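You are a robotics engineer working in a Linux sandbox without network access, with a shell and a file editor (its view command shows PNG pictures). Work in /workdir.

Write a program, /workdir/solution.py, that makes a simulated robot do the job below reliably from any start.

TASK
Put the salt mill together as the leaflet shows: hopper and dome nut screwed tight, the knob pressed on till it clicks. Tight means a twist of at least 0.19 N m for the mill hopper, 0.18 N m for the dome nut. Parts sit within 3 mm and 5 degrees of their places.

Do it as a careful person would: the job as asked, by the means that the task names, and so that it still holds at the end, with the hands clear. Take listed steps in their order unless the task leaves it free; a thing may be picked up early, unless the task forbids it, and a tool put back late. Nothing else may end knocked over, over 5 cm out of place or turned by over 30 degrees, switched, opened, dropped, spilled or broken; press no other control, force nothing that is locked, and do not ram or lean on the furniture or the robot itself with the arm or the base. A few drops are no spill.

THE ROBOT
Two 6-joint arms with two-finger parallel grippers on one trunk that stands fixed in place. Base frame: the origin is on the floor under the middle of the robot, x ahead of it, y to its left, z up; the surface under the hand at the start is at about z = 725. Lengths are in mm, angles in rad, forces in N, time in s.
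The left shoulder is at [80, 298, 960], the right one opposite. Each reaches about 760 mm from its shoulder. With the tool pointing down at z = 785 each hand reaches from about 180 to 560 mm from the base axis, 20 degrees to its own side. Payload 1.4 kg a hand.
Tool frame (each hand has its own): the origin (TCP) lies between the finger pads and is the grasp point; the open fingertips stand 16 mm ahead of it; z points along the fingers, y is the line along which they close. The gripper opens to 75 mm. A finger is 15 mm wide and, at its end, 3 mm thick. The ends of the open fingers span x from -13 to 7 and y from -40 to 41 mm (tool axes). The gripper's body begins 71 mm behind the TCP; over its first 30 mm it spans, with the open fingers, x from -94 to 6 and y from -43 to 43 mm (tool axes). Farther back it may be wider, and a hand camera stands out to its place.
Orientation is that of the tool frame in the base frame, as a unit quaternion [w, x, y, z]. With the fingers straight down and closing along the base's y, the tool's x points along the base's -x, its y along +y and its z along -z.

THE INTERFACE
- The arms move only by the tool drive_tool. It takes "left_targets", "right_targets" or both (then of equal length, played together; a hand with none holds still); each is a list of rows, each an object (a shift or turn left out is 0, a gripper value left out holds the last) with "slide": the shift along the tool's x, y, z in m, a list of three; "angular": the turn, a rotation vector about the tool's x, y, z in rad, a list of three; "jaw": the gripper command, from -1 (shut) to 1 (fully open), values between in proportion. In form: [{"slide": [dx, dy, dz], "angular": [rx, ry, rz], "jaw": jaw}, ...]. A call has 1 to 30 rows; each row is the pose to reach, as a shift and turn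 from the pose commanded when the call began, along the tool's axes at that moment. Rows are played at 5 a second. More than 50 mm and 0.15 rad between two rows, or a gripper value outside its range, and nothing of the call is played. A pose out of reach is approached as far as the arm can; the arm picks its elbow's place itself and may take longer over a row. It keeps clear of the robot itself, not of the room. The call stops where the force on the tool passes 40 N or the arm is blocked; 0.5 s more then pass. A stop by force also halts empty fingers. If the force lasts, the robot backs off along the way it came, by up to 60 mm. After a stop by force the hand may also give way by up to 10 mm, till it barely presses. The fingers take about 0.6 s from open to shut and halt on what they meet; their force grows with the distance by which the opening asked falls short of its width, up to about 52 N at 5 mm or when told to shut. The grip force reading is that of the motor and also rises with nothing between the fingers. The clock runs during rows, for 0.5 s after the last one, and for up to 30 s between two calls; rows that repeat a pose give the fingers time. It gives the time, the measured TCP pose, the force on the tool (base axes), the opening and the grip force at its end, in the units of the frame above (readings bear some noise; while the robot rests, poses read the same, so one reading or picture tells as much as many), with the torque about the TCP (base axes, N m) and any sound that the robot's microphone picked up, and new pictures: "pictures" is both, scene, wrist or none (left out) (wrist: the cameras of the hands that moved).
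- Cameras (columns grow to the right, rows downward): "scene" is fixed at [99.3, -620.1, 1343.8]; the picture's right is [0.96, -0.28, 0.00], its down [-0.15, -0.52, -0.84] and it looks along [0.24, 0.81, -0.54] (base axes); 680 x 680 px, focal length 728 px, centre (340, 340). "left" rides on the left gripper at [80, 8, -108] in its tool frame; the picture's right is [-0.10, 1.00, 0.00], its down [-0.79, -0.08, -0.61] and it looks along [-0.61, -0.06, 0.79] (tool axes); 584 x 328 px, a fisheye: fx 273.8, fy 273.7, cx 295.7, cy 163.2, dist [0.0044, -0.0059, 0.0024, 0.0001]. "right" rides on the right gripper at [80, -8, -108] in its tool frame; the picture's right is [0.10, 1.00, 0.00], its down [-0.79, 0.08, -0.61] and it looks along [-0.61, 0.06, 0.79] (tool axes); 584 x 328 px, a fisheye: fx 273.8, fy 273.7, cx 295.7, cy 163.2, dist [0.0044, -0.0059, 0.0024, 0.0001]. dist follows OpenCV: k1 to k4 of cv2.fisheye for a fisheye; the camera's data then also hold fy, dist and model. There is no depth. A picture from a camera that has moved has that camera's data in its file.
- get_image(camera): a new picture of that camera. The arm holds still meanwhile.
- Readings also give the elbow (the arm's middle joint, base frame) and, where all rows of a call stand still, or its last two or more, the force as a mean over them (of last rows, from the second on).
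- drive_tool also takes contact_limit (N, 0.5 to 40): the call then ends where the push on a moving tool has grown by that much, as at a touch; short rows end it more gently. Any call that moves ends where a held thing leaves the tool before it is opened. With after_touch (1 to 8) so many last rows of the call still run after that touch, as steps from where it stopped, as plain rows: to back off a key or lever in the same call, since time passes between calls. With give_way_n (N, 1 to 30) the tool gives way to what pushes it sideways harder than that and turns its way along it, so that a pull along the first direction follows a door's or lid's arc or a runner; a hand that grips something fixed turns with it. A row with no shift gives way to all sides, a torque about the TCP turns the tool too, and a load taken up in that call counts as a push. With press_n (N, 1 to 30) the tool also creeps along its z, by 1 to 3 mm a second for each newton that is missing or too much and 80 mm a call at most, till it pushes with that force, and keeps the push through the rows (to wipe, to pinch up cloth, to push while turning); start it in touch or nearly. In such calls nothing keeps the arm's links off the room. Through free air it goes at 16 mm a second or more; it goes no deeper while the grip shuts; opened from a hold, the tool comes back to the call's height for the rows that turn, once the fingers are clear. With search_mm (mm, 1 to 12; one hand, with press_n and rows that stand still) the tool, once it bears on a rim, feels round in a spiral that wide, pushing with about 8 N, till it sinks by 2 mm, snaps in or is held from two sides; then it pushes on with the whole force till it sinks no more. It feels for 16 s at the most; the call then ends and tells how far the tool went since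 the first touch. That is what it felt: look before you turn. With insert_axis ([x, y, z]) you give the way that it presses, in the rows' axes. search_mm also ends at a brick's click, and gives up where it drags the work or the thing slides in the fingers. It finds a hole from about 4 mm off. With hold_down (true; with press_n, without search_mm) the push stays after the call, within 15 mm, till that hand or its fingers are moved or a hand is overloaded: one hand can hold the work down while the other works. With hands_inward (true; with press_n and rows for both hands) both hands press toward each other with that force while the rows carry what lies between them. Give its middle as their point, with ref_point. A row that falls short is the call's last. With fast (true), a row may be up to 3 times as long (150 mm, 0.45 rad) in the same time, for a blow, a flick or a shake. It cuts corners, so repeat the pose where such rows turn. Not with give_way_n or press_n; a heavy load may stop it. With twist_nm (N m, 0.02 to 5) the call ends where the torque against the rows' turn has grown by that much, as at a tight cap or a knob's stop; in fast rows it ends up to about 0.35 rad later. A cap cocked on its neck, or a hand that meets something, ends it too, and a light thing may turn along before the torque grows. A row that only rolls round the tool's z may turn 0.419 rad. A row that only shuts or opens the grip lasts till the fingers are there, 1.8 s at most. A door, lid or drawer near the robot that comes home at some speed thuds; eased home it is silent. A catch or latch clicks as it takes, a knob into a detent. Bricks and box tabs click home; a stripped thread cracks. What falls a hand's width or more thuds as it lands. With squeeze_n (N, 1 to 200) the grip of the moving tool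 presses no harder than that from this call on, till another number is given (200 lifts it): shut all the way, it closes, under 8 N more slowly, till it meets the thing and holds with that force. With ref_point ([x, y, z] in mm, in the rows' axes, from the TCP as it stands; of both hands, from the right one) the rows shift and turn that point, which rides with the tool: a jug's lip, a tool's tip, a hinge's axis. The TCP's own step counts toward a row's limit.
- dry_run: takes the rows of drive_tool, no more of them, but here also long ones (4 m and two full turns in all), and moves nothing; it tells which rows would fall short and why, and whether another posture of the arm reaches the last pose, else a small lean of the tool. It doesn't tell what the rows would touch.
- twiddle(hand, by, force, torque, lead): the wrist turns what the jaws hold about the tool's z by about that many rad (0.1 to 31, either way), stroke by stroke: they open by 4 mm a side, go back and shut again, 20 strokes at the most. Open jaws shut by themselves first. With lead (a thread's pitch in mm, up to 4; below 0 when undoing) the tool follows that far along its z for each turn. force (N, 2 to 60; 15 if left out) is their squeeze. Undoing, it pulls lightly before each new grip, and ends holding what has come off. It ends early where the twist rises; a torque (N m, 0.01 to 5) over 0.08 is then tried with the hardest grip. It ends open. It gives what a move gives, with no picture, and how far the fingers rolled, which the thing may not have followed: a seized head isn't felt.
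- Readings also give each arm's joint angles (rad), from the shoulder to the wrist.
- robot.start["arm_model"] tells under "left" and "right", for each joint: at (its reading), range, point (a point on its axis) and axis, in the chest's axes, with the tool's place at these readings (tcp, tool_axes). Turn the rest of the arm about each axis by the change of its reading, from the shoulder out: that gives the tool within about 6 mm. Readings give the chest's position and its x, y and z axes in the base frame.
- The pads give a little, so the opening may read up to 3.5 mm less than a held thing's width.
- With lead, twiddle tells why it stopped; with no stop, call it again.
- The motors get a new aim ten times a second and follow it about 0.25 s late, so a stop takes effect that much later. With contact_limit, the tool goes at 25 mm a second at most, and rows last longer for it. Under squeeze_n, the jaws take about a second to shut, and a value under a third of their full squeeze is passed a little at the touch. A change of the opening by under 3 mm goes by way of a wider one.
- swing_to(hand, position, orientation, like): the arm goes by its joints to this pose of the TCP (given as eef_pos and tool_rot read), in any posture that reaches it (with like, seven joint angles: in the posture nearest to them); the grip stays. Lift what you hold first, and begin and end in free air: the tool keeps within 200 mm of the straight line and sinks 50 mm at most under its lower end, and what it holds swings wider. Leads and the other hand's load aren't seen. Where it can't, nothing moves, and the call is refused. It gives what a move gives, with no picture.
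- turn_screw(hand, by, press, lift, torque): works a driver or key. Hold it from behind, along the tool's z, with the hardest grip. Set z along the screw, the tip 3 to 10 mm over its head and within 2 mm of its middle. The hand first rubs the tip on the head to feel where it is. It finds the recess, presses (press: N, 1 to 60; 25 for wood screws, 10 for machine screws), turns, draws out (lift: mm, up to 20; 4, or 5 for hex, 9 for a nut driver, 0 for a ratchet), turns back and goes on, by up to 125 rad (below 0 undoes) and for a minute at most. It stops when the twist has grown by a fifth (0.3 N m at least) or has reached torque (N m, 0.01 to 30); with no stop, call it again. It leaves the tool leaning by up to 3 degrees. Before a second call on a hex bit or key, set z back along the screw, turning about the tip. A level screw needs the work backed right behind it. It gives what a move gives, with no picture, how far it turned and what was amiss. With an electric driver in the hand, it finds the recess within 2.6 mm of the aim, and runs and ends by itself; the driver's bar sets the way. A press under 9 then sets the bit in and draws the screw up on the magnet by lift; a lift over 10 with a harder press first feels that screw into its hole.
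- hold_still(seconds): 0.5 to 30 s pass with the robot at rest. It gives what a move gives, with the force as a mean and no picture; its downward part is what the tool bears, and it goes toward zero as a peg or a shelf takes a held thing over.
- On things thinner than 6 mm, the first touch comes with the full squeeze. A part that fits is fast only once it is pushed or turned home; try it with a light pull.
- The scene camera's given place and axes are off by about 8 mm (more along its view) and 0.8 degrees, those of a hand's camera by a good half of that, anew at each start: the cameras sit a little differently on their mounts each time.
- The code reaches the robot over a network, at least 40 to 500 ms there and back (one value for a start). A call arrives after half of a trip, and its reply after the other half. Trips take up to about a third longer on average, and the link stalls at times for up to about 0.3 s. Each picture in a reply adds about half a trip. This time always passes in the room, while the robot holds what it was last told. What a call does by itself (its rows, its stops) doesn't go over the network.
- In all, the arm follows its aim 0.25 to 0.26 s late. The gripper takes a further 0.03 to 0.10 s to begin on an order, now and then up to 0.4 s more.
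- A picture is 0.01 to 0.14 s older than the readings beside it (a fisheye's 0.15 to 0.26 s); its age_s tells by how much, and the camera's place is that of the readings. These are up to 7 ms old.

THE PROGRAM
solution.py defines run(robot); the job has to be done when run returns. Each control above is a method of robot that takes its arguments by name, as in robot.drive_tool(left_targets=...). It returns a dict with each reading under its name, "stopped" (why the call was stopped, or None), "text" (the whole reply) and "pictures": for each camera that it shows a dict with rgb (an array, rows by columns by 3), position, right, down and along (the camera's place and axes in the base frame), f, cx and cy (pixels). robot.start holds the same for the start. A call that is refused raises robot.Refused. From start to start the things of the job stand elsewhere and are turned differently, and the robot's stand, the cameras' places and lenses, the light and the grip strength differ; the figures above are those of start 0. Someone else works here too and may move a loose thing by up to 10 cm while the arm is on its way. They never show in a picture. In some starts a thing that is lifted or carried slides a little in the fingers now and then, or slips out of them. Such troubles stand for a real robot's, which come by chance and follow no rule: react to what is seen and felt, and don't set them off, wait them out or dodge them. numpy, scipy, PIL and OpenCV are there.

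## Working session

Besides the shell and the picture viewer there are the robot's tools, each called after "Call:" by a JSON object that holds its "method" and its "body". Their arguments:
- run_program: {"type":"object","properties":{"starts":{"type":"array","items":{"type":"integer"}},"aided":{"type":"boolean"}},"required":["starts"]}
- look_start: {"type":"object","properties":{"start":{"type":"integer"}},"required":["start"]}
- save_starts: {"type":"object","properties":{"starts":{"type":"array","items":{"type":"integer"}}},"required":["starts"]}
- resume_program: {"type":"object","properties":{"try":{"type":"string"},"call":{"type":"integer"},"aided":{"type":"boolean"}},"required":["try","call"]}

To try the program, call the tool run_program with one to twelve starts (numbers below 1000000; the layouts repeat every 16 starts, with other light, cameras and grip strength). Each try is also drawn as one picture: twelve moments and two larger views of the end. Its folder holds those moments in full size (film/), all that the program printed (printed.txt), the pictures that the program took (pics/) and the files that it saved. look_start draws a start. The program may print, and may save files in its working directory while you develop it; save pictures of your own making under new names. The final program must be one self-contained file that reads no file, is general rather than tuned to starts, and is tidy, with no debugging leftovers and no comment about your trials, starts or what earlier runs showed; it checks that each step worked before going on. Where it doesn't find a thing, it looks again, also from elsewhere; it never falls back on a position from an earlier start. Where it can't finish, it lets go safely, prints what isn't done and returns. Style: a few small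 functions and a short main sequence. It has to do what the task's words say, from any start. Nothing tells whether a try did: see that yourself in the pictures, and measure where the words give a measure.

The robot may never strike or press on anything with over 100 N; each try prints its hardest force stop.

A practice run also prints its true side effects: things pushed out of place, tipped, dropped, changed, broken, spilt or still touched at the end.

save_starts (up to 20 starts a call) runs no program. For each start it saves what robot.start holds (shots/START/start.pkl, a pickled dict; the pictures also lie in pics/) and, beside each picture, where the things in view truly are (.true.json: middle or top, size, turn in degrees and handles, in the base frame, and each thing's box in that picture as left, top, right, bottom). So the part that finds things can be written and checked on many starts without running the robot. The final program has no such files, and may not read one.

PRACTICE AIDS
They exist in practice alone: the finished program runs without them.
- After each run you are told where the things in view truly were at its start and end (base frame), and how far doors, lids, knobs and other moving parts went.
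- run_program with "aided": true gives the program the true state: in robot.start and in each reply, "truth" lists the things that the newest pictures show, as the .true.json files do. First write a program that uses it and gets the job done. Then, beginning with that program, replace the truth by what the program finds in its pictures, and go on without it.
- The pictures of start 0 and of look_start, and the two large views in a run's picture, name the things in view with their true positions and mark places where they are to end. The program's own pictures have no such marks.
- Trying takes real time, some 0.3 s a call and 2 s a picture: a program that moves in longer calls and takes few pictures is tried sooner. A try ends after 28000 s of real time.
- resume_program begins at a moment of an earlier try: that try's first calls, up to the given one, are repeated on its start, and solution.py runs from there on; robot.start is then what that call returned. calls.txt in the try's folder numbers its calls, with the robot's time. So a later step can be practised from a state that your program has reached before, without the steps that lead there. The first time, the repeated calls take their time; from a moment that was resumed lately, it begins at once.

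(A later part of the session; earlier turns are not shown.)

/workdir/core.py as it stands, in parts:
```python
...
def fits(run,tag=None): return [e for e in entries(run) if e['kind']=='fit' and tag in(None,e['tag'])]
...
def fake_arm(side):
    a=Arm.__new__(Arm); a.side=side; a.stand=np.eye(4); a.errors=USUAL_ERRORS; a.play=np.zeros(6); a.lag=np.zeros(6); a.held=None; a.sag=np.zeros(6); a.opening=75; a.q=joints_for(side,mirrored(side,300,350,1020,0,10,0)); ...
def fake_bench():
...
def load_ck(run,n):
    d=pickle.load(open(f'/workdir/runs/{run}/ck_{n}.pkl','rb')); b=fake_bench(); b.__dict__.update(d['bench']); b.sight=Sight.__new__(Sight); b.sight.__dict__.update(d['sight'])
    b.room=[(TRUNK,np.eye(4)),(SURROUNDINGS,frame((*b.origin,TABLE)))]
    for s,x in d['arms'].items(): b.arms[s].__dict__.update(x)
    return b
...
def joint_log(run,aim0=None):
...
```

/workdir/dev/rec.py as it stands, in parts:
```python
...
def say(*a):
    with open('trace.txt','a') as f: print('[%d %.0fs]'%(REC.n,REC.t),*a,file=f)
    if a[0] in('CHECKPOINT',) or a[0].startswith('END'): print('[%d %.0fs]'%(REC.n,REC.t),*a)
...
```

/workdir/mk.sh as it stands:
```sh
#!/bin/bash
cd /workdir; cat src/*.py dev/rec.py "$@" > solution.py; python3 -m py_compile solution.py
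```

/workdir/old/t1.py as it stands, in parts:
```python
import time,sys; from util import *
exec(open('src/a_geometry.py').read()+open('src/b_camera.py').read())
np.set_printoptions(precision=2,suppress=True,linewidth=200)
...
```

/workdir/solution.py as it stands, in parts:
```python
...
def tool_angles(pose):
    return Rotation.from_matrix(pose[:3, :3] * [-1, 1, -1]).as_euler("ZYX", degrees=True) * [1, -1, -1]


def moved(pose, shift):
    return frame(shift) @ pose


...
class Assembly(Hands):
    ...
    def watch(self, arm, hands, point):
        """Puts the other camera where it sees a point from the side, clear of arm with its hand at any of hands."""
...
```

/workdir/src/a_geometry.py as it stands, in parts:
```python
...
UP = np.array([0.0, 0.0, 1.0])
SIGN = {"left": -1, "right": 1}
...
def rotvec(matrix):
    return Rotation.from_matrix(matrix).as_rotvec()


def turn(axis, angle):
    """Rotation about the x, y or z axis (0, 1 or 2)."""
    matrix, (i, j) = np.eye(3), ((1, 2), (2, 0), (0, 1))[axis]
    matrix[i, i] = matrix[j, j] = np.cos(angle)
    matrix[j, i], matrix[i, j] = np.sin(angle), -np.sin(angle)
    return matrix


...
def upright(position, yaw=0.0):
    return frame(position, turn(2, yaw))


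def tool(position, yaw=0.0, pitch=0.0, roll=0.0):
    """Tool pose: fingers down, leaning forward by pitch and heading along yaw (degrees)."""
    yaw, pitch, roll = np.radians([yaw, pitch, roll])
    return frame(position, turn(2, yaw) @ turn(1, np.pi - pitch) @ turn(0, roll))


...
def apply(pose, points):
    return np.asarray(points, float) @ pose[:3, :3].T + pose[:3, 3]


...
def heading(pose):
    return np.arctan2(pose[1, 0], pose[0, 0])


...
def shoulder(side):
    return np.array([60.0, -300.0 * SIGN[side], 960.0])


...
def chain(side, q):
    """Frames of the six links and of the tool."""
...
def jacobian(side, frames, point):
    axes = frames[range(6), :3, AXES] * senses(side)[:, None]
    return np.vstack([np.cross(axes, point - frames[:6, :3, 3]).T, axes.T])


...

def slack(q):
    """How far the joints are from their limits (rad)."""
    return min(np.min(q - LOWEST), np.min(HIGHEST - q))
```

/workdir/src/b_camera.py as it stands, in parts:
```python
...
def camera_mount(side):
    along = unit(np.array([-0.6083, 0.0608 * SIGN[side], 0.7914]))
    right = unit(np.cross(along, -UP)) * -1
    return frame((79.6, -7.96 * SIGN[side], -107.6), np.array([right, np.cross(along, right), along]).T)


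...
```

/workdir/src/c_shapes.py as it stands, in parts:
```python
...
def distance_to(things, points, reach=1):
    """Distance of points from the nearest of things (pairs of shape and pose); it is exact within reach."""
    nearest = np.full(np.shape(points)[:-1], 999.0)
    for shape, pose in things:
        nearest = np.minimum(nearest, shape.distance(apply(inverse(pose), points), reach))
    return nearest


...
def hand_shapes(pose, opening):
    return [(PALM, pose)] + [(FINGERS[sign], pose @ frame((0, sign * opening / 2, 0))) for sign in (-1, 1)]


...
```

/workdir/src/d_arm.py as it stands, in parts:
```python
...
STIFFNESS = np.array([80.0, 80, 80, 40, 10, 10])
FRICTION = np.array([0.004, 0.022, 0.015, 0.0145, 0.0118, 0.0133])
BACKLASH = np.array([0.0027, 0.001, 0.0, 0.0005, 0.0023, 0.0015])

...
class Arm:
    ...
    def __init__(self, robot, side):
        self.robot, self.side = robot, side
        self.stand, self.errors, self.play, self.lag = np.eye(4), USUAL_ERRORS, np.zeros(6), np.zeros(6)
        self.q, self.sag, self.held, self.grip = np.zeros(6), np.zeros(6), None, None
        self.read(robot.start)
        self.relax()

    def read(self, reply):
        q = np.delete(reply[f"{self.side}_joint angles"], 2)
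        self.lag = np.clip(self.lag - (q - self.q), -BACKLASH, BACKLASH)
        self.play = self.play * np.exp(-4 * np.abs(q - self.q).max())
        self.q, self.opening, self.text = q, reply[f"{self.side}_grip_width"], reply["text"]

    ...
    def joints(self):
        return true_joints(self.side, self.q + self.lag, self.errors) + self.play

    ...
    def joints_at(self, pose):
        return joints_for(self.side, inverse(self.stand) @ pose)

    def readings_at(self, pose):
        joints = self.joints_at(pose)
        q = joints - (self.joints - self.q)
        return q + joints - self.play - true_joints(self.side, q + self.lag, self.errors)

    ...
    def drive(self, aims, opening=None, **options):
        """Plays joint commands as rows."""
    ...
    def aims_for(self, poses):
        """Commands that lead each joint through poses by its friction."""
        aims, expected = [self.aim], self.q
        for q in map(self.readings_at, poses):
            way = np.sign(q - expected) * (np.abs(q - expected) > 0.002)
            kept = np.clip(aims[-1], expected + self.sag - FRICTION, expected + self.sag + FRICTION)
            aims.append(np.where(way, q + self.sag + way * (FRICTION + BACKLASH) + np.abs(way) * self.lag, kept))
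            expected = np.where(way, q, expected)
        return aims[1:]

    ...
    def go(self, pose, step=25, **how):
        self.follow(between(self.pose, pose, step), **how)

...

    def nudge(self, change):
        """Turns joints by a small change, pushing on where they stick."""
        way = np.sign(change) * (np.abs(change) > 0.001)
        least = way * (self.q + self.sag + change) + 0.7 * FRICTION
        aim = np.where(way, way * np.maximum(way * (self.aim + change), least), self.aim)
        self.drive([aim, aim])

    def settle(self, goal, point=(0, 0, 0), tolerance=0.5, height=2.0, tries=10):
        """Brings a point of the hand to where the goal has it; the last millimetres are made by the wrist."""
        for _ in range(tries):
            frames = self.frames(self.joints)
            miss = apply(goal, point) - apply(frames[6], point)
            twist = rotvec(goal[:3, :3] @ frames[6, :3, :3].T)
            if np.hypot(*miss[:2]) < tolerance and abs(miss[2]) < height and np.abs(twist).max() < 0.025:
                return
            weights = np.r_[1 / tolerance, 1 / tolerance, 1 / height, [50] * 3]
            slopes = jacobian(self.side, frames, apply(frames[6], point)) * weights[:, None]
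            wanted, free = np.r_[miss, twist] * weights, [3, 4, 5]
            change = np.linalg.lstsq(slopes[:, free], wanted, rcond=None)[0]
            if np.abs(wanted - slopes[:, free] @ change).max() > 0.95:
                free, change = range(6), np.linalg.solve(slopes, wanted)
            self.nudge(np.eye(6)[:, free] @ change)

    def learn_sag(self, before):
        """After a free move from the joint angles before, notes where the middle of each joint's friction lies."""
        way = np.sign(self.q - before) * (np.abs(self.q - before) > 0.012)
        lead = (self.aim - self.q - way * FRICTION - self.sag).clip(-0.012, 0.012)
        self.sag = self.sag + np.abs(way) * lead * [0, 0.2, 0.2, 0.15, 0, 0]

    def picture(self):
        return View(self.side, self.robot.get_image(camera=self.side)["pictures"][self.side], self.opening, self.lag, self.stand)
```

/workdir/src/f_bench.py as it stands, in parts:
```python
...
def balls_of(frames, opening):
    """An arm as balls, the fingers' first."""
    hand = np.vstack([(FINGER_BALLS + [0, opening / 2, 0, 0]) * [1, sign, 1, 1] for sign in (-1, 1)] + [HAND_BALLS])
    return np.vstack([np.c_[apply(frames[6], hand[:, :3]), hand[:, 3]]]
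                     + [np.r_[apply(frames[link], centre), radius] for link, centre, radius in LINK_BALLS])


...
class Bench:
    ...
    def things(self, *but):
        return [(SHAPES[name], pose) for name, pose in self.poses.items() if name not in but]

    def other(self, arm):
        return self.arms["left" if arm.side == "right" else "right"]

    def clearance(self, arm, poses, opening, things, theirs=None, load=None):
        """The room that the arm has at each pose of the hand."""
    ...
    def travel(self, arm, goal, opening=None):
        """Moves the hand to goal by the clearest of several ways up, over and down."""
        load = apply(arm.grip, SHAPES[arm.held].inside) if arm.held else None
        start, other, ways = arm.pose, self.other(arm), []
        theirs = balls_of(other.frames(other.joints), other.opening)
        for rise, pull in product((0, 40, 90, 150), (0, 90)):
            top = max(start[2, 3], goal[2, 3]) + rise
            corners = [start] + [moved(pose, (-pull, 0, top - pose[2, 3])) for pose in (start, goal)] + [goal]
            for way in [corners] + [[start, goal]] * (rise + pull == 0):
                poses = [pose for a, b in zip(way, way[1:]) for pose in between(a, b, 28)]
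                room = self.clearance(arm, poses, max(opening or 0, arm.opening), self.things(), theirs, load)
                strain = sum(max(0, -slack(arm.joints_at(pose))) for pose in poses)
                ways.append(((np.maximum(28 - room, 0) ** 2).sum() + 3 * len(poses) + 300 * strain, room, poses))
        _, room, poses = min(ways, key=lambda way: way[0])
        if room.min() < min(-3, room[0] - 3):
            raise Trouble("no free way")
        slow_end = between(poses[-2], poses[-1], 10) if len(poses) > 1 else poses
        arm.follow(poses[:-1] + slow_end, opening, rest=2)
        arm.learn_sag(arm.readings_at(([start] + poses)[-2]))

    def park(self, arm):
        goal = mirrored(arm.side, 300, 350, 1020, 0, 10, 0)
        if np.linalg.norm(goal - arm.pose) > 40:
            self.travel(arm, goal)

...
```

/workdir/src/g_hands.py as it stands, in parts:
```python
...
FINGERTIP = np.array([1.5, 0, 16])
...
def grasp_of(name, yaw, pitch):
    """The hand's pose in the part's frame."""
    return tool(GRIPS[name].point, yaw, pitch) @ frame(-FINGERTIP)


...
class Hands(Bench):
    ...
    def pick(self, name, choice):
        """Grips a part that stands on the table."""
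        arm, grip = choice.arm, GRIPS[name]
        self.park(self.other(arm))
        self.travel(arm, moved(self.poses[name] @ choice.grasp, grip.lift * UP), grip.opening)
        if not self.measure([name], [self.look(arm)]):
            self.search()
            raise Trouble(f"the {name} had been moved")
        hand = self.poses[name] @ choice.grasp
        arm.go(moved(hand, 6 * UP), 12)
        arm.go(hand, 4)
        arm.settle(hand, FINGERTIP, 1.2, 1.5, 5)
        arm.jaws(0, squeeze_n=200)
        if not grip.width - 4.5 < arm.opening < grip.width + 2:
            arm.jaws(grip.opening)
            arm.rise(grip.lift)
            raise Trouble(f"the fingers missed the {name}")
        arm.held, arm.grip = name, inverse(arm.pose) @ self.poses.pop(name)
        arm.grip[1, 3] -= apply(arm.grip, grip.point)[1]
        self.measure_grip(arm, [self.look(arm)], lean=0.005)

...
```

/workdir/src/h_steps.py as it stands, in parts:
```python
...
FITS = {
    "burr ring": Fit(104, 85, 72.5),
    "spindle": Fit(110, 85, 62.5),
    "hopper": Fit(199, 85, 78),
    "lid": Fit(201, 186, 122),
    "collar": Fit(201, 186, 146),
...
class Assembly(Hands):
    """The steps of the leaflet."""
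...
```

View /workdir/v/a.png

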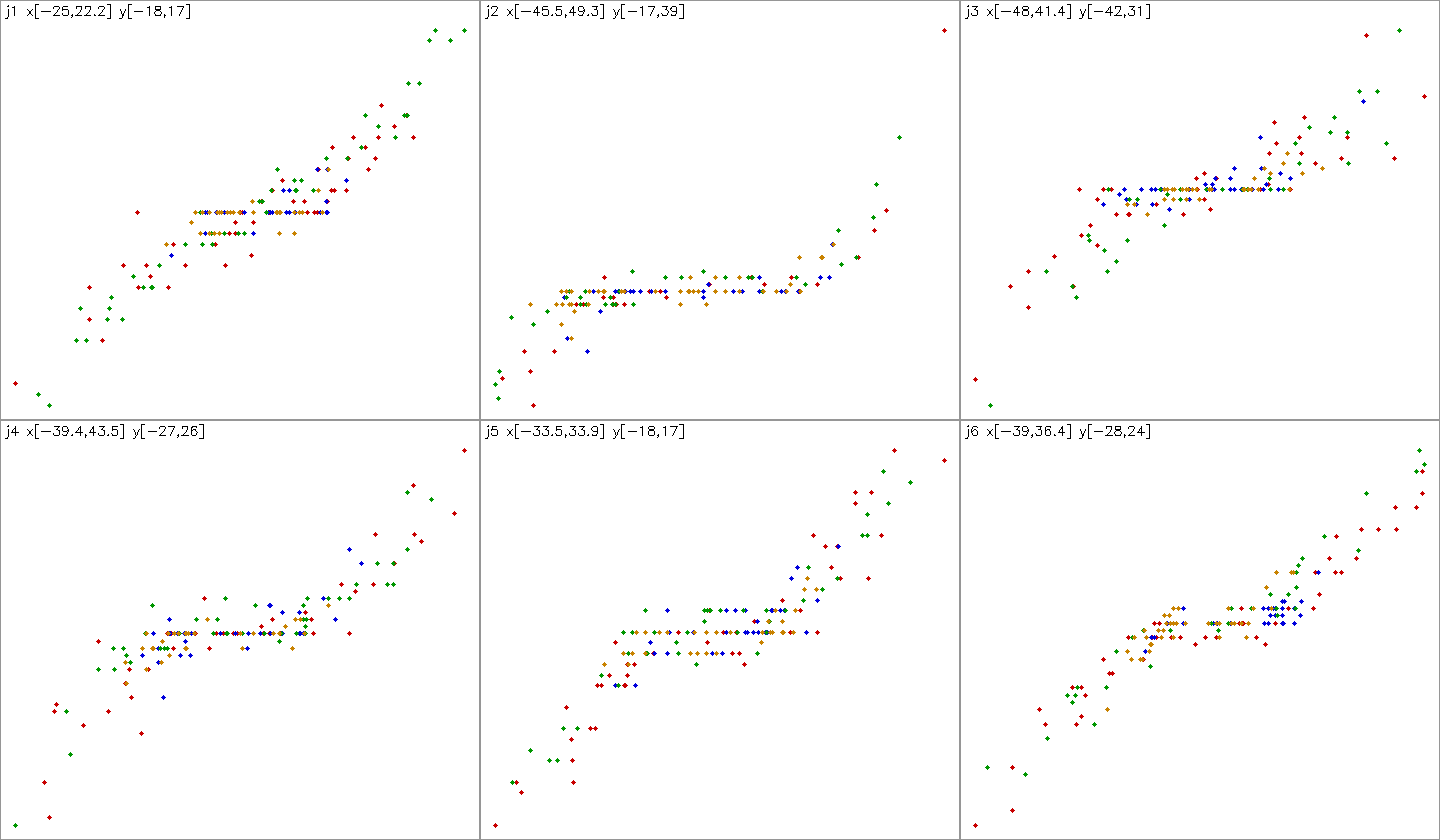

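```bash
cd /workdir; python3 - <<'E'
s=open('src/a_geometry.py').read()
s=s.replace('''def slack(q):''','''def joints_read(side, reply):
    """The motors' angles, from the coarse reading of the joints and the finer one of the tool."""
    q = np.radians(np.round(np.degrees(np.delete(reply[f"{side}_joint angles"], 2)), 1))
    frames, weights = chain(side, q), np.array([0.005] * 3 + [0.85] * 3)
    rotation = Rotation.from_quat(np.roll(reply[f"{side}_tool_rot"], -1)).as_matrix()
    miss = np.r_[reply[f"{side}_eef_pos"] - frames[6, :3, 3], rotvec(rotation @ frames[6, :3, :3].T)] * weights
    slopes = jacobian(side, frames, frames[6, :3, 3]) * weights[:, None]
    return q + np.linalg.solve(slopes.T @ slopes + np.eye(6), slopes.T @ miss)


def slack(q):''')
open('src/a_geometry.py','w').write(s)
s=open('src/d_arm.py').read()
s=s.replace('''q = np.delete(reply[f"{self.side}_joint angles"], 2)''','q = joints_read(self.side, reply)')
open('src/d_arm.py','w').write(s)
E
sed -i 's/^def qof(r,side): .*/def qof(r,side): return joints_read(side,r)/' core.py; cat > t.py <<'E'
from core import *
np.set_printoptions(precision=1,suppress=True,linewidth=220)
run='015_start3'
J=[j for j in joint_log(run) if j['side']=='left'][-201:]
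A=np.array([j['aims'][-1] for j in J])*1e3; Q=np.array([j['q'] for j in J])*1e3
print(A[0])
for i in range(37,111):
    r=J[i]['e']['reply']; F=chain('left',J[i]['q']); Jac=jacobian('left',F,F[6,:3,3])
    tau=-Jac.T@np.r_[np.array(r['left_force'])/1000,r['left_torque']]
    print(i,(A[i]-A[0])[2:4],Q[i]-A[0],(A[i]-Q[i])[1:4],(tau/STIFFNESS*1e3)[1:4])
E
python3 t.py
```

```text
[ 634.  483. 1347.  857. 1587.   17.]
37 [ 0. -0.] [ -2.8  -3.1   3.4  -0.7 -12.6 -12.1] [ 3.1 -3.4  0.7] [ 7.5 18.5 27.7]
38 [ 4. -0.] [ -2.   -2.8   7.3  -0.3  -9.5 -12. ] [ 2.8 -3.3  0.3] [ 7.3 12.2 15.3]
39 [ 8. -0.] [ -2.9  -2.9   7.5   0.1  -7.6 -11.5] [ 2.9  0.5 -0.1] [10.8 19.2 25.8]
40 [12. -0.] [ -2.1  -2.7   7.6  -0.1  -7.7 -12.3] [2.7 4.4 0.1] [-1.4 -1.7 -1.5]
41 [16. -0.] [ -2.7  -2.7   7.7   0.   -7.6 -11.4] [ 2.7  8.3 -0. ] [13.5 15.4 14.6]
42 [20. -0.] [ -1.7  -2.7   9.   -0.1  -8.  -11.8] [ 2.7 11.   0.1] [6.2 6.9 6.8]
43 [24. -0.] [ -1.5  -2.7   9.1  -0.   -8.  -11.7] [ 2.7 14.9  0. ] [ 8.1 11.2 13.3]
44 [28. -0.] [ -1.4  -2.8  15.9  -0.3  -8.  -11.6] [ 2.8 12.1  0.3] [ 8.5 15.3 20.5]
45 [32. -0.] [ -1.7  -2.8  19.8  -0.4  -8.2 -11.4] [ 2.8 12.2  0.4] [ 9.2 13.4 15.5]
46 [36. -0.] [ -0.8  -3.1  25.1   0.1  -7.9 -11.9] [ 3.1 10.9 -0.1] [ 6.2 11.1 14.6]
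47 [40. -0.] [ -1.6  -2.9  25.2   0.7  -7.7 -12.3] [ 2.9 14.8 -0.7] [ 1.2 -1.6 -3.6]
48 [44. -0.] [ -1.1  -2.8  32.2  -0.2  -7.9 -11.8] [ 2.8 11.8  0.2] [12.9 18.9 22.4]
49 [48. -0.] [ -1.6  -2.9  35.3   0.   -8.  -11.9] [ 2.9 12.7 -0. ] [10.1 15.1 18. ]
50 [52. -0.] [ -1.7  -2.8  42.1  -0.3  -7.9 -11.7] [2.8 9.9 0.3] [ 7.6 12.9 16.8]
51 [56. -0.] [ -1.   -2.6  42.4  -0.3  -7.7 -11.5] [ 2.6 13.6  0.3] [5.5 5.2 4.5]
52 [52. -0.] [ -2.7  -2.5  42.4   0.1  -8.  -11.3] [ 2.5  9.6 -0.1] [8.1 8.5 7.9]
53 [48. -0.] [ -2.5  -2.7  46.1   0.2  -7.6 -11. ] [ 2.7  1.9 -0.2] [-1.9 -6.3 -9.4]
54 [44. -0.] [ -2.3  -2.9  45.9   0.2  -7.5 -10. ] [ 2.9 -1.9 -0.2] [-12.5 -19.  -22.8]
55 [40. -0.] [ -2.4  -2.8  45.8   0.1  -7.5 -10. ] [ 2.8 -5.8 -0.1] [ -7.3 -13.3 -16.6]
56 [36. -0.] [ -2.2  -2.9  45.6   0.1  -7.5 -10. ] [ 2.9 -9.6 -0.1] [-3.6 -3.5 -3.1]
57 [32. -0.] [-2.1 -2.5 44.6  0.7 -7.5 -9.9] [  2.5 -12.6  -0.7] [-12.1 -18.1 -21.8]
58 [28. -0.] [-1.1 -2.4 39.2  0.1 -7.3 -9.8] [  2.4 -11.2  -0.1] [-3.2 -6.7 -9.7]
59 [24. -0.] [-2.6 -2.4 39.2  0.1 -7.4 -9.6] [  2.4 -15.2  -0.1] [-16.4 -24.4 -28.4]
60 [20. -0.] [-3.5 -2.6 32.2  0.5 -7.7 -9.9] [  2.6 -12.2  -0.5] [-17.6 -24.4 -28.1]
61 [16. -0.] [-2.3 -2.2 24.5  0.1 -7.2 -9.8] [ 2.2 -8.5 -0.1] [-16.7 -27.3 -34.3]
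62 [12. -0.] [-1.9 -1.7 23.3  0.5 -7.3 -9.6] [  1.7 -11.3  -0.5] [-16.6 -25.3 -30.5]
63 [ 8. -0.] [-1.9 -1.6 17.8  0.  -7.3 -9.9] [ 1.6 -9.8 -0. ] [-19.1 -28.  -32.8]
64 [ 4. -0.] [-1.7 -1.6 17.5 -0.2 -7.3 -9.8] [  1.6 -13.5   0.2] [-14.8 -25.7 -33.3]
65 [ 0. -0.] [ -2.6  -1.8  10.7   0.7  -8.2 -10. ] [  1.8 -10.7  -0.7] [-10.  -20.6 -29.8]
66 [-4. -0.] [-2.3 -1.9 10.   1.7 -8.2 -9.8] [  1.9 -14.   -1.7] [-12.9 -19.1 -23.2]
67 [-8. -0.] [-0.8 -2.8 11.4  0.4 -5.8 -8.8] [  2.8 -19.4  -0.4] [-10.1 -14.1 -17. ]
68 [-12.  -0.] [-0.7 -2.   2.2  1.  -5.6 -9.1] [  2.  -14.2  -1. ] [-17.  -23.5 -27. ]
69 [-16.  -0.] [-1.3 -1.5 -5.2  1.3 -6.3 -8.4] [  1.5 -10.8  -1.3] [-16.2 -27.8 -36.2]
70 [-20.  -0.] [ -1.6  -1.5 -14.2   1.2  -6.4  -8.8] [ 1.5 -5.8 -1.2] [-11.7 -17.8 -21.7]
71 [-24.  -0.] [ -0.5  -1.7 -13.8   0.2  -6.1  -8.4] [  1.7 -10.2  -0.2] [-11.9 -16.8 -19.6]
72 [-28.  -0.] [ -0.9  -1.7 -14.    0.2  -6.1  -8.5] [  1.7 -14.   -0.2] [-11.6 -20.9 -28.5]
73 [-32.  -0.] [ -0.9  -2.1 -14.6   0.2  -5.8  -8.6] [  2.1 -17.4  -0.2] [-11.6 -16.1 -19.6]
74 [ 0. -0.] [-1.7 -2.5 -7.7  0.2 -6.1 -8.8] [ 2.5  7.7 -0.2] [ 7.6 17.  25.6]
75 [0. 4.] [-1.5 -2.9 -1.1 -0.1 -5.1 -8.7] [2.9 1.1 4.1] [13.9 21.8 27.4]
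76 [0. 8.] [-1.5 -2.9 -1.1  0.4 -5.4 -8.6] [2.9 1.1 7.6] [ 2.4 10.5 18.1]
77 [ 0. 12.] [-0.3 -2.3 -1.4  2.9 -5.4 -9. ] [2.3 1.4 9.1] [-2.  -0.3  3.2]
78 [ 0. 16.] [-0.9 -1.6 -2.1  4.7 -5.6 -8.1] [ 1.6  2.1 11.3] [-6.1 -7.4 -7.2]
79 [ 0. 20.] [-0.9 -2.  -1.7  6.9 -5.8 -8. ] [ 2.   1.7 13.1] [-4.8 -4.2 -2.1]
80 [ 0. 24.] [ 0.  -2.4 -1.   7.5 -5.4 -8.5] [ 2.4  1.  16.5] [ 5.9 12.  18.2]
81 [ 0. 28.] [-0.8 -1.9 -1.7 17.5 -5.6 -8.6] [ 1.9  1.7 10.5] [ -4.5  -8.5 -11.1]
82 [ 0. 32.] [-0.9 -2.  -1.3 19.5 -5.8 -8.6] [ 2.   1.3 12.5] [-3.5 -2.1  0.1]
83 [ 0. 36.] [-1.  -1.8 -1.7 22.4 -5.3 -7.6] [ 1.8  1.7 13.6] [-2.5 -2.7 -2.3]
84 [ 0. 40.] [-0.4 -2.1 -0.9 24.6 -5.9 -8.1] [ 2.1  0.9 15.4] [ 4.3  9.9 15.9]
85 [ 0. 44.] [-0.9 -2.2 -0.8 24.7 -5.8 -8.3] [ 2.2  0.8 19.3] [ 8.4 12.7 15.8]
86 [ 0. 48.] [-0.3 -1.7 -1.3 38.6 -5.9 -8.5] [1.7 1.3 9.4] [ 1.4 -1.9 -4.9]
87 [ 0. 52.] [-0.1 -2.6 -0.7 38.7 -5.9 -8.5] [ 2.6  0.7 13.3] [ 5.5 11.1 16.4]
88 [ 0. 56.] [-0.6 -2.4 -0.4 38.7 -5.9 -8.7] [ 2.4  0.4 17.3] [ 8.8 13.6 18.1]
89 [ 0. 52.] [ 0.  -1.6 -1.1 40.5 -5.4 -8.5] [ 1.6  1.1 11.5] [-4.1  0.1  5.9]
90 [ 0. 48.] [-0.3 -2.7  0.3 39.9 -5.4 -8.7] [ 2.7 -0.3  8.1] [ 2.8  6.3 10. ]
91 [ 0. 44.] [-0.5 -2.2 -0.1 40.1 -5.4 -8.7] [2.2 0.1 3.9] [-2.  -1.3 -0. ]
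92 [ 0. 40.] [-0.7 -2.7  0.3 39.9 -5.3 -8. ] [ 2.7 -0.3  0.1] [ 5.1 10.5 14.4]
93 [ 0. 36.] [-0.7 -2.  -0.1 39.9 -5.3 -8. ] [ 2.   0.1 -3.9] [0.2 1.5 1.7]
94 [ 0. 32.] [-0.7 -2.7  0.3 39.9 -5.3 -8. ] [ 2.7 -0.3 -7.9] [11.6 18.9 23.6]
95 [ 0. 28.] [-1.7 -2.3  0.1 39.5 -5.6 -8.4] [  2.3  -0.1 -11.5] [-5.4 -0.1  4.7]
96 [ 0. 24.] [-0.9 -1.5 -0.5 39.5 -5.3 -8.1] [  1.5   0.5 -15.5] [ 0.5 -0.1 -2.2]
97 [ 0. 20.] [-0.8 -2.4  0.8 30.  -5.8 -8. ] [  2.4  -0.8 -10. ] [-0.7  1.6  3.1]
98 [ 0. 16.] [-2.1 -1.8  0.4 30.  -6.  -7.6] [  1.8  -0.4 -14. ] [ -6.3  -8.5 -10.5]
99 [ 0. 12.] [-1.1 -2.8  0.4 22.5 -6.3 -8.3] [  2.8  -0.4 -10.5] [ 9.  12.7 13.8]
100 [0. 8.] [-2.2 -2.2  0.2 21.4 -6.5 -7.9] [  2.2  -0.2 -13.4] [ -0.4  -8.5 -17.3]
101 [0. 4.] [-1.9 -2.2  0.4 12.8 -6.3 -8. ] [ 2.2 -0.4 -8.8] [ 7.4 11.3 12.8]
102 [ 0. -0.] [-0.5 -2.1  0.3 12.8 -6.  -6.5] [  2.1  -0.3 -12.8] [  0.   -5.2 -10.9]
103 [ 0. -4.] [-0.8 -1.9  0.1  5.1 -5.7 -7. ] [ 1.9 -0.1 -9.1] [ 9.9 12.4 12.6]
104 [ 0. -8.] [-0.7 -1.8  0.3  3.9 -5.7 -7. ] [  1.8  -0.3 -11.9] [ -2.8  -8.3 -13.8]
105 [  0. -12.] [-0.5 -1.8  0.3  2.1 -5.5 -6.9] [  1.8  -0.3 -14.1] [-1.5 -0.2  0.3]
106 [  0. -16.] [ 0.1 -1.5  0.  -4.  -6.3 -6.8] [  1.5  -0.  -12. ] [ -6.6  -9.9 -12.7]
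107 [  0. -20.] [-1.  -1.5 -0.  -3.9 -5.8 -6.5] [  1.5   0.  -16.1] [ -9.2 -15.  -20.9]
108 [  0. -24.] [  1.4  -1.7   0.3 -10.3  -2.4  -6.1] [  1.7  -0.3 -13.7] [-1.7 -3.  -4.7]
109 [  0. -28.] [ -0.4  -1.6  -0.  -14.3  -3.9  -6. ] [  1.6   0.  -13.7] [3.2 3.6 2.7]
110 [  0. -32.] [ -1.3  -1.   -0.7 -15.   -4.1  -6.3] [  1.    0.7 -17. ] [ -9.2 -19.5 -29. ]
```

```bash
cd /workdir; cat > t.py <<'E'
from core import *
np.set_printoptions(precision=1,suppress=True,linewidth=220)
b=load_ck('014_start3',390)
for n,p in b.poses.items(): print(n,p[:3,3],round(np.degrees(heading(p))))
print(b.origin)
arm=b.arms['left']; watcher=b.arms['right']
spot=b.poses['base'][:3,3]
for name,ent in (('lid',186),('hopper',85)):
  g=grasp_of(name,-35,27)
  hands=[upright(spot+h*UP)@g for h in (FITS[name].over,FITS[name].entry,FITS[name].seat)]; point=spot+ent*UP
  busy = np.vstack([balls_of(arm.frames(arm.joints_at(hand)), 42) for hand in hands])
  rows=[]
  for away, bearing, rise, aside, pitch in product((150, 180, 215,250), range(15, 111, 15), (0.2,0.4, 0.7), (-42, -25, 0, 25, 42), (0,15, 32,50)):
    pose = tool((0, 0, 0), bearing + aside, pitch)
    eye = point + turn(2, np.radians(bearing)) @ [-away, 0, away * rise]
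    pose[:3, 3] = eye - apply(pose, camera_mount(watcher.side)[:3, 3])
    sight = (point - eye) @ (pose @ camera_mount(watcher.side))[:3, :3]
    if not -0.45 < sight[1] / sight[2] < (0.25 if abs(aside) > 30 else 0.0): continue
    sl=slack(watcher.joints_at(pose))
    if sl<0.1: continue
    rows.append((away,bearing,rise,aside,pitch,sight[1]/sight[2],sl,b.clearance(watcher,[pose],0,b.things(),busy)[0],b.clearance(watcher,[pose],0,b.things())[0],distance_to(hand_shapes(hands[0], 26), np.linspace(eye, point, 20)[:-5]).min()))
  R=np.array(rows); print(name,len(R)); np.set_printoptions(precision=2); print(R[np.argsort(-R[:,7])][:12]); G=R[R[:,7]>18]; print(len(G)); print(G[:25])
E
python3 t.py
```

```text
base [465.6  12.8 724.7] 2
drawer [458.7  12.7 734.9] 2
burr ring [465.3  12.9 797.5] 17
lid [ 353.3 -101.6  724.6] 0
collar [ 525.6 -212.4  724.3] 0
crank [ 382.  -229.2  724.3] 19
spindle rest [439.7 213.8 725. ] 9
dome nut [298.   53.  725.1] 0
knob [ 315.1 -196.5  725.6] 0
spindle [466.8  12.6 791.4] -13
hopper [465.6  12.8 796.2] 0
[493.   -3.8]
lid 603
[[250.    75.     0.2   42.    50.    -0.32   0.1   64.84  64.84  22.99]
 [250.    60.     0.2  -42.    50.    -0.15   0.84  57.46  57.46  26.54]
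 [250.    45.     0.7  -42.    32.    -0.35   0.48  53.14  53.14  25.79]
 [250.    60.     0.4   25.    50.    -0.44   0.72  53.12  53.12  26.54]
 [250.    30.     0.4  -25.    50.    -0.35   0.92  52.87  52.87  20.63]
 [250.    45.     0.4  -42.    50.    -0.4    0.9   51.68  51.68  25.79]
 [250.    45.     0.4  -42.    32.    -0.08   0.78  50.92  56.92  25.79]
 [250.    30.     0.4  -42.    50.    -0.4    0.82  49.98  49.98  20.63]
 [215.    75.     0.2   42.    50.    -0.32   0.2   49.79  51.59  23.21]
 [250.    45.     0.2  -42.    32.     0.15   0.94  49.57  49.57  25.79]
 [250.    75.     0.4  -42.    50.    -0.4    1.08  49.04  49.04  22.82]
 [250.    45.     0.2  -42.    50.    -0.15   0.74  48.47  48.47  25.79]]
105
[[215.    30.     0.2  -42.    50.    -0.15   0.82  33.11  44.87  23.15]
 [215.    30.     0.4  -42.    50.    -0.4    0.83  32.17  43.49  18.02]
 [215.    30.     0.4  -25.    50.    -0.35   0.99  22.37  41.26  18.02]
 [215.    45.     0.2  -42.    32.     0.15   0.97  19.24  36.98  16.72]
 [215.    45.     0.2  -42.    50.    -0.15   0.85  32.07  48.05  16.72]
 [215.    45.     0.2   42.    50.    -0.32   0.82  41.66  43.03  16.72]
 [215.    45.     0.4  -42.    50.    -0.4    0.98  40.66  40.66  16.72]
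 [215.    45.     0.7  -42.    32.    -0.35   0.55  31.8   42.96  16.72]
 [215.    60.     0.2  -42.    50.    -0.15   0.94  23.5   52.44  17.36]
 [215.    60.     0.2   25.    50.    -0.22   0.75  20.21  47.46  17.36]
 [215.    60.     0.2   42.    50.    -0.32   0.62  45.3   45.3   17.36]
 [215.    60.     0.4  -42.    50.    -0.4    1.07  34.92  58.66  17.36]
 [215.    60.     0.4   25.    50.    -0.44   0.75  30.93  52.64  17.36]
 [215.    60.     0.7  -42.    15.    -0.05   0.23  21.4   34.93  17.36]
 [215.    60.     0.7  -42.    32.    -0.35   0.56  27.75  50.64  17.36]
 [215.    75.     0.2  -42.    50.    -0.15   1.12  19.42  49.23  23.21]
 [215.    75.     0.2   25.    50.    -0.22   0.59  24.83  27.66  23.21]
 [215.    75.     0.2   42.    50.    -0.32   0.2   49.79  51.59  23.21]
 [215.    75.     0.4  -42.    50.    -0.4    1.13  28.43  32.78  14.17]
 [215.    75.     0.4   25.    50.    -0.44   0.42  32.21  32.21  14.17]
 [215.    75.     0.4   42.    32.    -0.22   0.24  23.98  31.37  14.17]
 [215.    75.     0.7  -42.    32.    -0.35   0.47  22.48  29.5   14.17]
 [250.    30.     0.2  -42.    32.     0.15   0.85  37.48  50.08  25.78]
 [250.    30.     0.2  -42.    50.    -0.15   0.78  40.74  40.74  25.78]
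 [250.    30.     0.2  -25.    50.    -0.14   0.75  43.31  43.31  25.78]]
hopper 687
[[250.    60.     0.4  -42.    50.    -0.4    0.71  62.07  62.07  92.08]
 [250.    45.     0.2  -42.    50.    -0.15   0.51  61.47  61.47  98.05]
 [250.    75.     0.4  -42.    50.    -0.4    0.93  58.29  58.29 102.76]
 [250.    60.     0.4   25.    50.    -0.44   0.72  56.2   56.63  92.08]
 [250.    75.     0.2   42.    50.    -0.32   0.14  55.26  55.26 127.95]
 [250.    45.     0.7  -42.    32.    -0.35   0.88  52.42  53.47  64.66]
 [250.    75.     0.2  -42.    50.    -0.15   0.85  51.11  58.29 127.95]
 [250.    60.     0.2   42.    50.    -0.32   0.61  51.03  51.03 111.8 ]
 [250.    75.     0.4   42.    32.    -0.22   0.34  50.78  51.54 102.76]
 [250.    45.     0.2   42.    50.    -0.32   0.48  50.69  50.69  98.05]
 [250.    60.     0.2   25.    50.    -0.22   0.62  50.    50.   111.8 ]
 [250.    45.     0.4   25.    50.    -0.44   0.57  49.94  49.94  80.33]]
119
[[215.    30.     0.2  -42.    50.    -0.15   0.67  21.17  33.56  94.03]
 [215.    30.     0.4  -42.    50.    -0.4    0.74  25.43  50.08  81.55]
 [215.    30.     0.4  -25.    50.    -0.35   0.72  18.28  47.48  81.55]
 [215.    30.     0.4   25.    50.    -0.44   0.69  19.1   43.71  81.55]
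 [215.    45.     0.2  -42.    50.    -0.15   0.65  31.79  35.88  96.97]
 [215.    45.     0.2   42.    50.    -0.32   0.61  34.51  40.57  96.97]
 [215.    45.     0.4  -42.    50.    -0.4    0.72  38.53  40.29  82.62]
 [215.    45.     0.4   25.    50.    -0.44   0.68  23.07  50.73  82.62]
 [215.    45.     0.7  -42.    32.    -0.35   0.94  18.47  38.6   61.29]
 [215.    60.     0.2  -42.    32.     0.15   1.01  18.25  43.14 111.48]
 [215.    60.     0.2  -42.    50.    -0.15   0.74  22.2   46.85 111.48]
 [215.    60.     0.2   25.    50.    -0.22   0.72  19.24  31.64 111.48]
 [215.    60.     0.2   42.    50.    -0.32   0.62  32.19  32.19 111.48]
 [215.    60.     0.4  -42.    15.     0.21   0.84  18.43  34.97  92.43]
 [215.    60.     0.4  -42.    50.    -0.4    0.81  34.81  36.76  92.43]
 [215.    60.     0.4   25.    50.    -0.44   0.75  26.31  47.62  92.43]
 [215.    60.     0.7  -42.    15.    -0.05   0.63  18.06  34.95  72.38]
 [215.    60.     0.7  -42.    32.    -0.35   0.95  25.1   48.23  72.38]
 [215.    75.     0.2  -42.    32.     0.15   1.22  19.41  29.54 127.98]
 [215.    75.     0.2  -42.    50.    -0.15   0.92  18.03  47.13 127.98]
 [215.    75.     0.2   25.    50.    -0.22   0.6   24.2   37.48 127.98]
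 [215.    75.     0.2   42.    50.    -0.32   0.27  39.66  39.66 127.98]
 [215.    75.     0.4  -42.    50.    -0.4    0.99  32.4   49.23 102.28]
 [215.    75.     0.4   25.    50.    -0.44   0.6   33.02  50.13 102.28]
 [215.    75.     0.4   42.    32.    -0.22   0.43  18.22  33.58 102.28]]
```

```bash
cd /workdir; grep -n -A18 "def watch" runs/014_start3/solution.py | head -40; cat > t.py <<'E'
from core import *
np.set_printoptions(precision=1,suppress=True,linewidth=220)
b=load_ck('014_start3',390)
arm=b.arms['left']; watcher=b.arms['right']
spot=b.poses['base'][:3,3]
F=fits('014_start3'); h=F[2]['views'][0]['hand']; print(tool_angles(h), h[:3,3])
b.travel=lambda a,p,o:print('travel',p[:3,3],tool_angles(p))
b.poses.pop('lid'); arm.opening=24.7
t=time.time(); print(b.watch(arm,[moved(h,d*UP) for d in (8,-7,-70)],spot+186*UP),time.time()-t)
E
python3 t.py
```

```text
1165:    def watch(self, arm, hands, point):
1166-        """Puts the other camera where it sees a point from the side, clear of arm with its hand at any of hands."""
1167-        watcher, options = self.other(arm), []
1168-        busy = np.vstack([balls_of(arm.frames(arm.joints_at(hand)), arm.opening + 16) for hand in hands])
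1169-        for away, bearing, rise, aside, pitch in product((150, 180, 215), range(-110, 111, 15), (0.4, 0.7), (-42, -25, 0, 25, 42), (15, 32)):
1170-            pose = tool((0, 0, 0), bearing + aside, pitch)
1171-            eye = point + turn(2, np.radians(bearing)) @ [-away, 0, away * rise]
1172-            pose[:3, 3] = eye - apply(pose, camera_mount(watcher.side)[:3, 3])
1173-            sight = (point - eye) @ (pose @ camera_mount(watcher.side))[:3, :3]
1174-            across = abs(np.sin(np.radians(bearing - tool_angles(hands[0])[0])))
1175-            if -0.45 < sight[1] / sight[2] < (0.25 if abs(aside) > 30 else 0.0):
1176-                options.append((np.hypot(1, rise) * away / (across + 0.05), eye, pose))
1177-        for _, eye, pose in sorted(options, key=lambda option: option[0]):
1178-            if (slack(watcher.joints_at(pose)) > 0.12 and self.clearance(watcher, [pose], 0, self.things(), busy)[0] > 18
1179-                    and distance_to(hand_shapes(hands[0], arm.opening), np.linspace(eye, point, 20)[:-5]).min() > 0):
1180-                self.travel(watcher, pose, 0)
1181-                return [watcher]
1182-        return []
1183-
[-27.5  19.8   0.2] [462.4  16.  938.7]
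travel [ 425.7 -121.8 1012.2] [-2. 32.  0.]
[<core.Arm object at 0x7f15943d1090>] 0.7773082256317139
```

```bash
cd /workdir; python3 - <<'E'
s=open('src/d_arm.py').read()
s=s.replace('''FRICTION = np.array([0.004, 0.022, 0.015, 0.0145, 0.0118, 0.0133])
''','''FRICTION = np.array([0.004, 0.022, 0.013, 0.013, 0.0105, 0.0115])
SCATTER = np.array([0.002, 0.005, 0.005, 0.005, 0.003, 0.003])
''')
s=s.replace('''self.q, self.sag, self.held, self.grip = np.zeros(6), np.zeros(6), None, None''','''self.q, self.sag, self.friction, self.held, self.grip = np.zeros(6), np.zeros(6), FRICTION, None, None''')
s=s.replace('''            kept = np.clip(aims[-1], expected + self.sag - FRICTION, expected + self.sag + FRICTION)
            aims.append(np.where(way, q + self.sag + way * (FRICTION + BACKLASH) + np.abs(way) * self.lag, kept))''','''            kept = expected + self.sag + np.clip(aims[-1] - expected - self.sag, -self.friction, self.friction)
            aims.append(np.where(way, q + self.sag + way * (self.friction + BACKLASH) + np.abs(way) * self.lag, kept))''')
i=s.index('    def nudge'); j=s.index('    def picture')
s=s[:i]+'''    def nudge(self, change):
        """Turns some joints a little; the others rest in the middle of their friction."""
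        way = np.sign(change)
        self.drive([self.q + self.sag + change + way * (self.friction + BACKLASH) + np.abs(way) * self.lag] * 2)

    def dip(self, depth):
        """Lowers the hand by the shoulder alone, which keeps it in line better than all joints together."""
        self.nudge(np.eye(6)[1] * depth / np.hypot(*(self.pose[:3, 3] - shoulder(self.side))[:2]))

    def settle(self, goal, point, tolerance=0.5, height=1.5, gap=0, tries=12):
        """Brings a point of the hand to where the goal has it, or to a dip of gap above that, by the fewest joints."""
        for _ in range(tries):
            frames = self.frames(self.joints)
            slopes = jacobian(self.side, frames, apply(frames[6], point))
            miss = np.r_[apply(goal, point) - apply(frames[6], point), rotvec(goal[:3, :3] @ frames[6, :3, :3].T)]
            weights = np.diag(1 / np.r_[tolerance, tolerance, height, 0.022, 0.022, 0.035])
            weights[:2, 2] = -bool(gap) * slopes[:2, 1] / slopes[2, 1] / tolerance
            slopes, miss = weights @ slopes, weights @ (miss + gap * slopes[:, 1] / slopes[2, 1])
            if np.hypot(*miss[:2]) < 1 and np.abs(miss).max() < 1:
                return
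            changes = [np.linalg.pinv(slopes * used) @ miss * used for used in np.array(list(product((0, 1), repeat=6)))[1:]]
            change = min(changes, key=lambda change: ((miss - slopes @ change) ** 2).sum() + 0.1 * ((slopes * SCATTER * (change != 0)) ** 2).sum())
            before = self.q
            self.nudge(change)
            self.learn_friction(before, np.sign(change))

    def learn_friction(self, before, way):
        """After a free move from the joint angles before, notes how much lead each joint has needed."""
        surplus = way * (self.aim - self.q - self.sag) - np.abs(way) * self.friction
        surplus = np.where(way * (self.q - before) > 0.002, surplus, np.maximum(surplus, 0.005) * np.abs(way)).clip(-0.012, 0.012)
        self.sag = np.clip(self.sag + 0.18 * way * surplus, -0.8 * FRICTION, 0.8 * FRICTION)
        self.friction = np.clip(self.friction + 0.18 * surplus, 0.6 * FRICTION, 1.5 * FRICTION)

'''+s[j:]
open('src/d_arm.py','w').write(s)
s=open('src/f_bench.py').read()
s=s.replace('''        arm.learn_sag(arm.readings_at(([start] + poses)[-2]))''','''        before = arm.readings_at(([start] + poses)[-2])
        arm.learn_friction(before, np.sign(arm.q - before) * (np.abs(arm.q - before) > 0.012))''')
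open('src/f_bench.py','w').write(s)
s=open('src/g_hands.py').read()
s=s.replace("arm.settle(hand, FINGERTIP, 1.2, 1.5, 5)","arm.settle(hand, FINGERTIP, 1.2, 1.2, tries=6)")
open('src/g_hands.py','w').write(s)
s=open('dev/rec.py').read()
s=s.replace("a.sag=np.zeros(6);","a.sag=np.zeros(6); a.friction=FRICTION;")
open('dev/rec.py','w').write(s)
E
sed -i 's/a.sag=np.zeros(6);/a.sag=np.zeros(6); a.friction=FRICTION;/' core.py
cat > dev/x7.py <<'E'
def main(robot):
    b=Assembly(robot); rng=np.random.default_rng(int(robot.start['left_eef_pos'][0]*10))
    for side in SIGN:
        a=b.arms[side]; b.park(b.other(a)); s=-SIGN[side]
        for k in range(9):
            g=tool((440+rng.normal()*12,rng.normal()*20,rng.uniform(880,940)),-s*rng.uniform(10,60),rng.uniform(20,30)); P=np.array([0,0,25.])
            b.travel(a,moved(g,25*UP)); a.go(moved(g,6*UP),6); n=REC.n; e0=apply(a.pose,P)-apply(g,P)
            a.settle(g,P,gap=3); n=REC.n-n; p1=apply(a.pose,P)-apply(g,P); q=a.q
            a.dip(10); p2=apply(a.pose,P)-apply(g,P); cross=p1+(p2-p1)*p1[2]/(p1[2]-p2[2])
            say(side,'go',e0,'n',n,'settled',p1,'dipped',p2,'cross %.1f'%np.hypot(*cross[:2]),'dq',(a.q-q)*1e3,'sag',(a.sag*1e3).round(),'fr',(a.friction*1e3).round())
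E
./mk.sh dev/x7.py
```

```text
(no output)
```

Call:
{"method": "run_program", "body": {"starts": [3,5], "aided": true}}

```text
start 3: the program ran to its end; ended at 207 s after 126 calls; force stops 0; side effects: none; picture: runs/016_start3/film.png
truly, at the start (base frame, mm): mill drawer middle [377.0, 130.0, 746.0], turned -90.0 degrees; burr ring middle [521.0, 164.0, 735.0], turned -93.0 degrees; mill spindle middle [442.0, 223.0, 791.0], turned -79.0 degrees; hopper lid middle [363.0, -94.0, 737.0], turned -114.0 degrees; thrust collar middle [537.0, -201.0, 729.0], turned -24.0 degrees; mill crank middle [426.0, -209.0, 735.0], turned 19.0 degrees; mill hopper middle [354.0, 215.0, 752.0], turned 5.0 degrees; dome nut middle [304.0, 60.0, 735.0], turned -65.0 degrees; crank knob middle [326.0, -189.0, 742.0], turned -23.0 degrees; ale bottle middle [415.0, 440.0, 828.0], turned -82.0 degrees; handle end cap middle [330.0, 395.0, 734.0], turned -90.0 degrees; ale bottle middle [415.0, 340.0, 828.0], turned -104.0 degrees; ale bottle middle [520.0, 440.0, 828.0], turned -70.0 degrees; ale bottle middle [520.0, 340.0, 828.0], turned -95.0 degrees; caddy base middle [465.0, 615.0, 736.0], turned -90.0 degrees; salt mill base middle [500.0, 5.0, 766.0], turned -90.0 degrees
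truly, at the end (base frame, mm): mill drawer middle [377.0, 130.0, 746.0], turned -90.0 degrees; burr ring middle [521.0, 164.0, 735.0], turned -93.0 degrees; mill spindle middle [442.0, 223.0, 791.0], turned -79.0 degrees; hopper lid middle [363.0, -94.0, 737.0], turned -114.0 degrees; thrust collar middle [537.0, -201.0, 729.0], turned -24.0 degrees; mill crank middle [426.0, -209.0, 735.0], turned 19.0 degrees; mill hopper middle [354.0, 215.0, 752.0], turned 5.0 degrees; dome nut middle [304.0, 60.0, 735.0], turned -65.0 degrees; crank knob middle [326.0, -189.0, 742.0], turned -23.0 degrees; salt mill base middle [500.0, 5.0, 766.0], turned -90.0 degrees; leaflet middle [676.0, -2.0, 830.0], turned -92.0 degrees; ale bottle middle [415.0, 340.0, 828.0], turned -104.0 degrees; ale bottle middle [415.0, 440.0, 828.0], turned -82.0 degrees; spindle rest middle [442.0, 223.0, 733.0], turned -79.0 degrees; handle end cap middle [330.0, 395.0, 734.0], turned -90.0 degrees; ale bottle middle [520.0, 340.0, 828.0], turned -95.0 degrees
[126 207s] END real 251 cpu 6

start 5: the program ran to its end; ended at 192 s after 121 calls; force stops 0; side effects: none; picture: runs/016_start5/film.png
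truly, at the start (base frame, mm): mill drawer middle [346.0, 32.0, 746.0], turned 83.0 degrees; burr ring middle [527.0, 161.0, 735.0], turned -86.0 degrees; mill spindle middle [406.0, 151.0, 791.0], turned -91.0 degrees; hopper lid middle [492.0, -139.0, 737.0], turned -62.0 degrees; thrust collar middle [374.0, -248.0, 729.0], turned -37.0 degrees; mill crank middle [423.0, -163.0, 735.0], turned 90.0 degrees; mill hopper middle [317.0, 297.0, 752.0], turned 6.0 degrees; dome nut middle [335.0, -171.0, 735.0], turned 54.0 degrees; crank knob middle [385.0, -69.0, 742.0], turned -133.0 degrees; ale bottle middle [415.0, 440.0, 828.0], turned -82.0 degrees; handle end cap middle [330.0, 395.0, 734.0], turned -90.0 degrees; ale bottle middle [415.0, 340.0, 828.0], turned -104.0 degrees; salt mill base middle [500.0, 5.0, 766.0], turned -90.0 degrees; ale bottle middle [520.0, 440.0, 828.0], turned -70.0 degrees; ale bottle middle [520.0, 340.0, 828.0], turned -95.0 degrees; caddy base middle [465.0, 615.0, 736.0], turned -90.0 degrees
truly, at the end (base frame, mm): mill drawer middle [346.0, 32.0, 746.0], turned 83.0 degrees; burr ring middle [527.0, 161.0, 735.0], turned -86.0 degrees; mill spindle middle [406.0, 151.0, 791.0], turned -91.0 degrees; hopper lid middle [492.0, -139.0, 737.0], turned -62.0 degrees; thrust collar middle [374.0, -248.0, 729.0], turned -37.0 degrees; mill crank middle [423.0, -163.0, 735.0], turned 90.0 degrees; mill hopper middle [317.0, 297.0, 752.0], turned 6.0 degrees; dome nut middle [335.0, -171.0, 735.0], turned 54.0 degrees; crank knob middle [385.0, -69.0, 742.0], turned -133.0 degrees; salt mill base middle [500.0, 5.0, 766.0], turned -90.0 degrees; spindle rest middle [406.0, 151.0, 733.0], turned -91.0 degrees; ale bottle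 middle [415.0, 340.0, 828.0], turned -104.0 degrees; leaflet middle [667.0, 35.0, 830.0], turned -93.0 degrees; ale bottle middle [415.0, 440.0, 828.0], turned -82.0 degrees; handle end cap middle [330.0, 395.0, 734.0], turned -90.0 degrees; ale bottle middle [520.0, 340.0, 828.0], turned -95.0 degrees
[121 192s] END real 236 cpu 6
```

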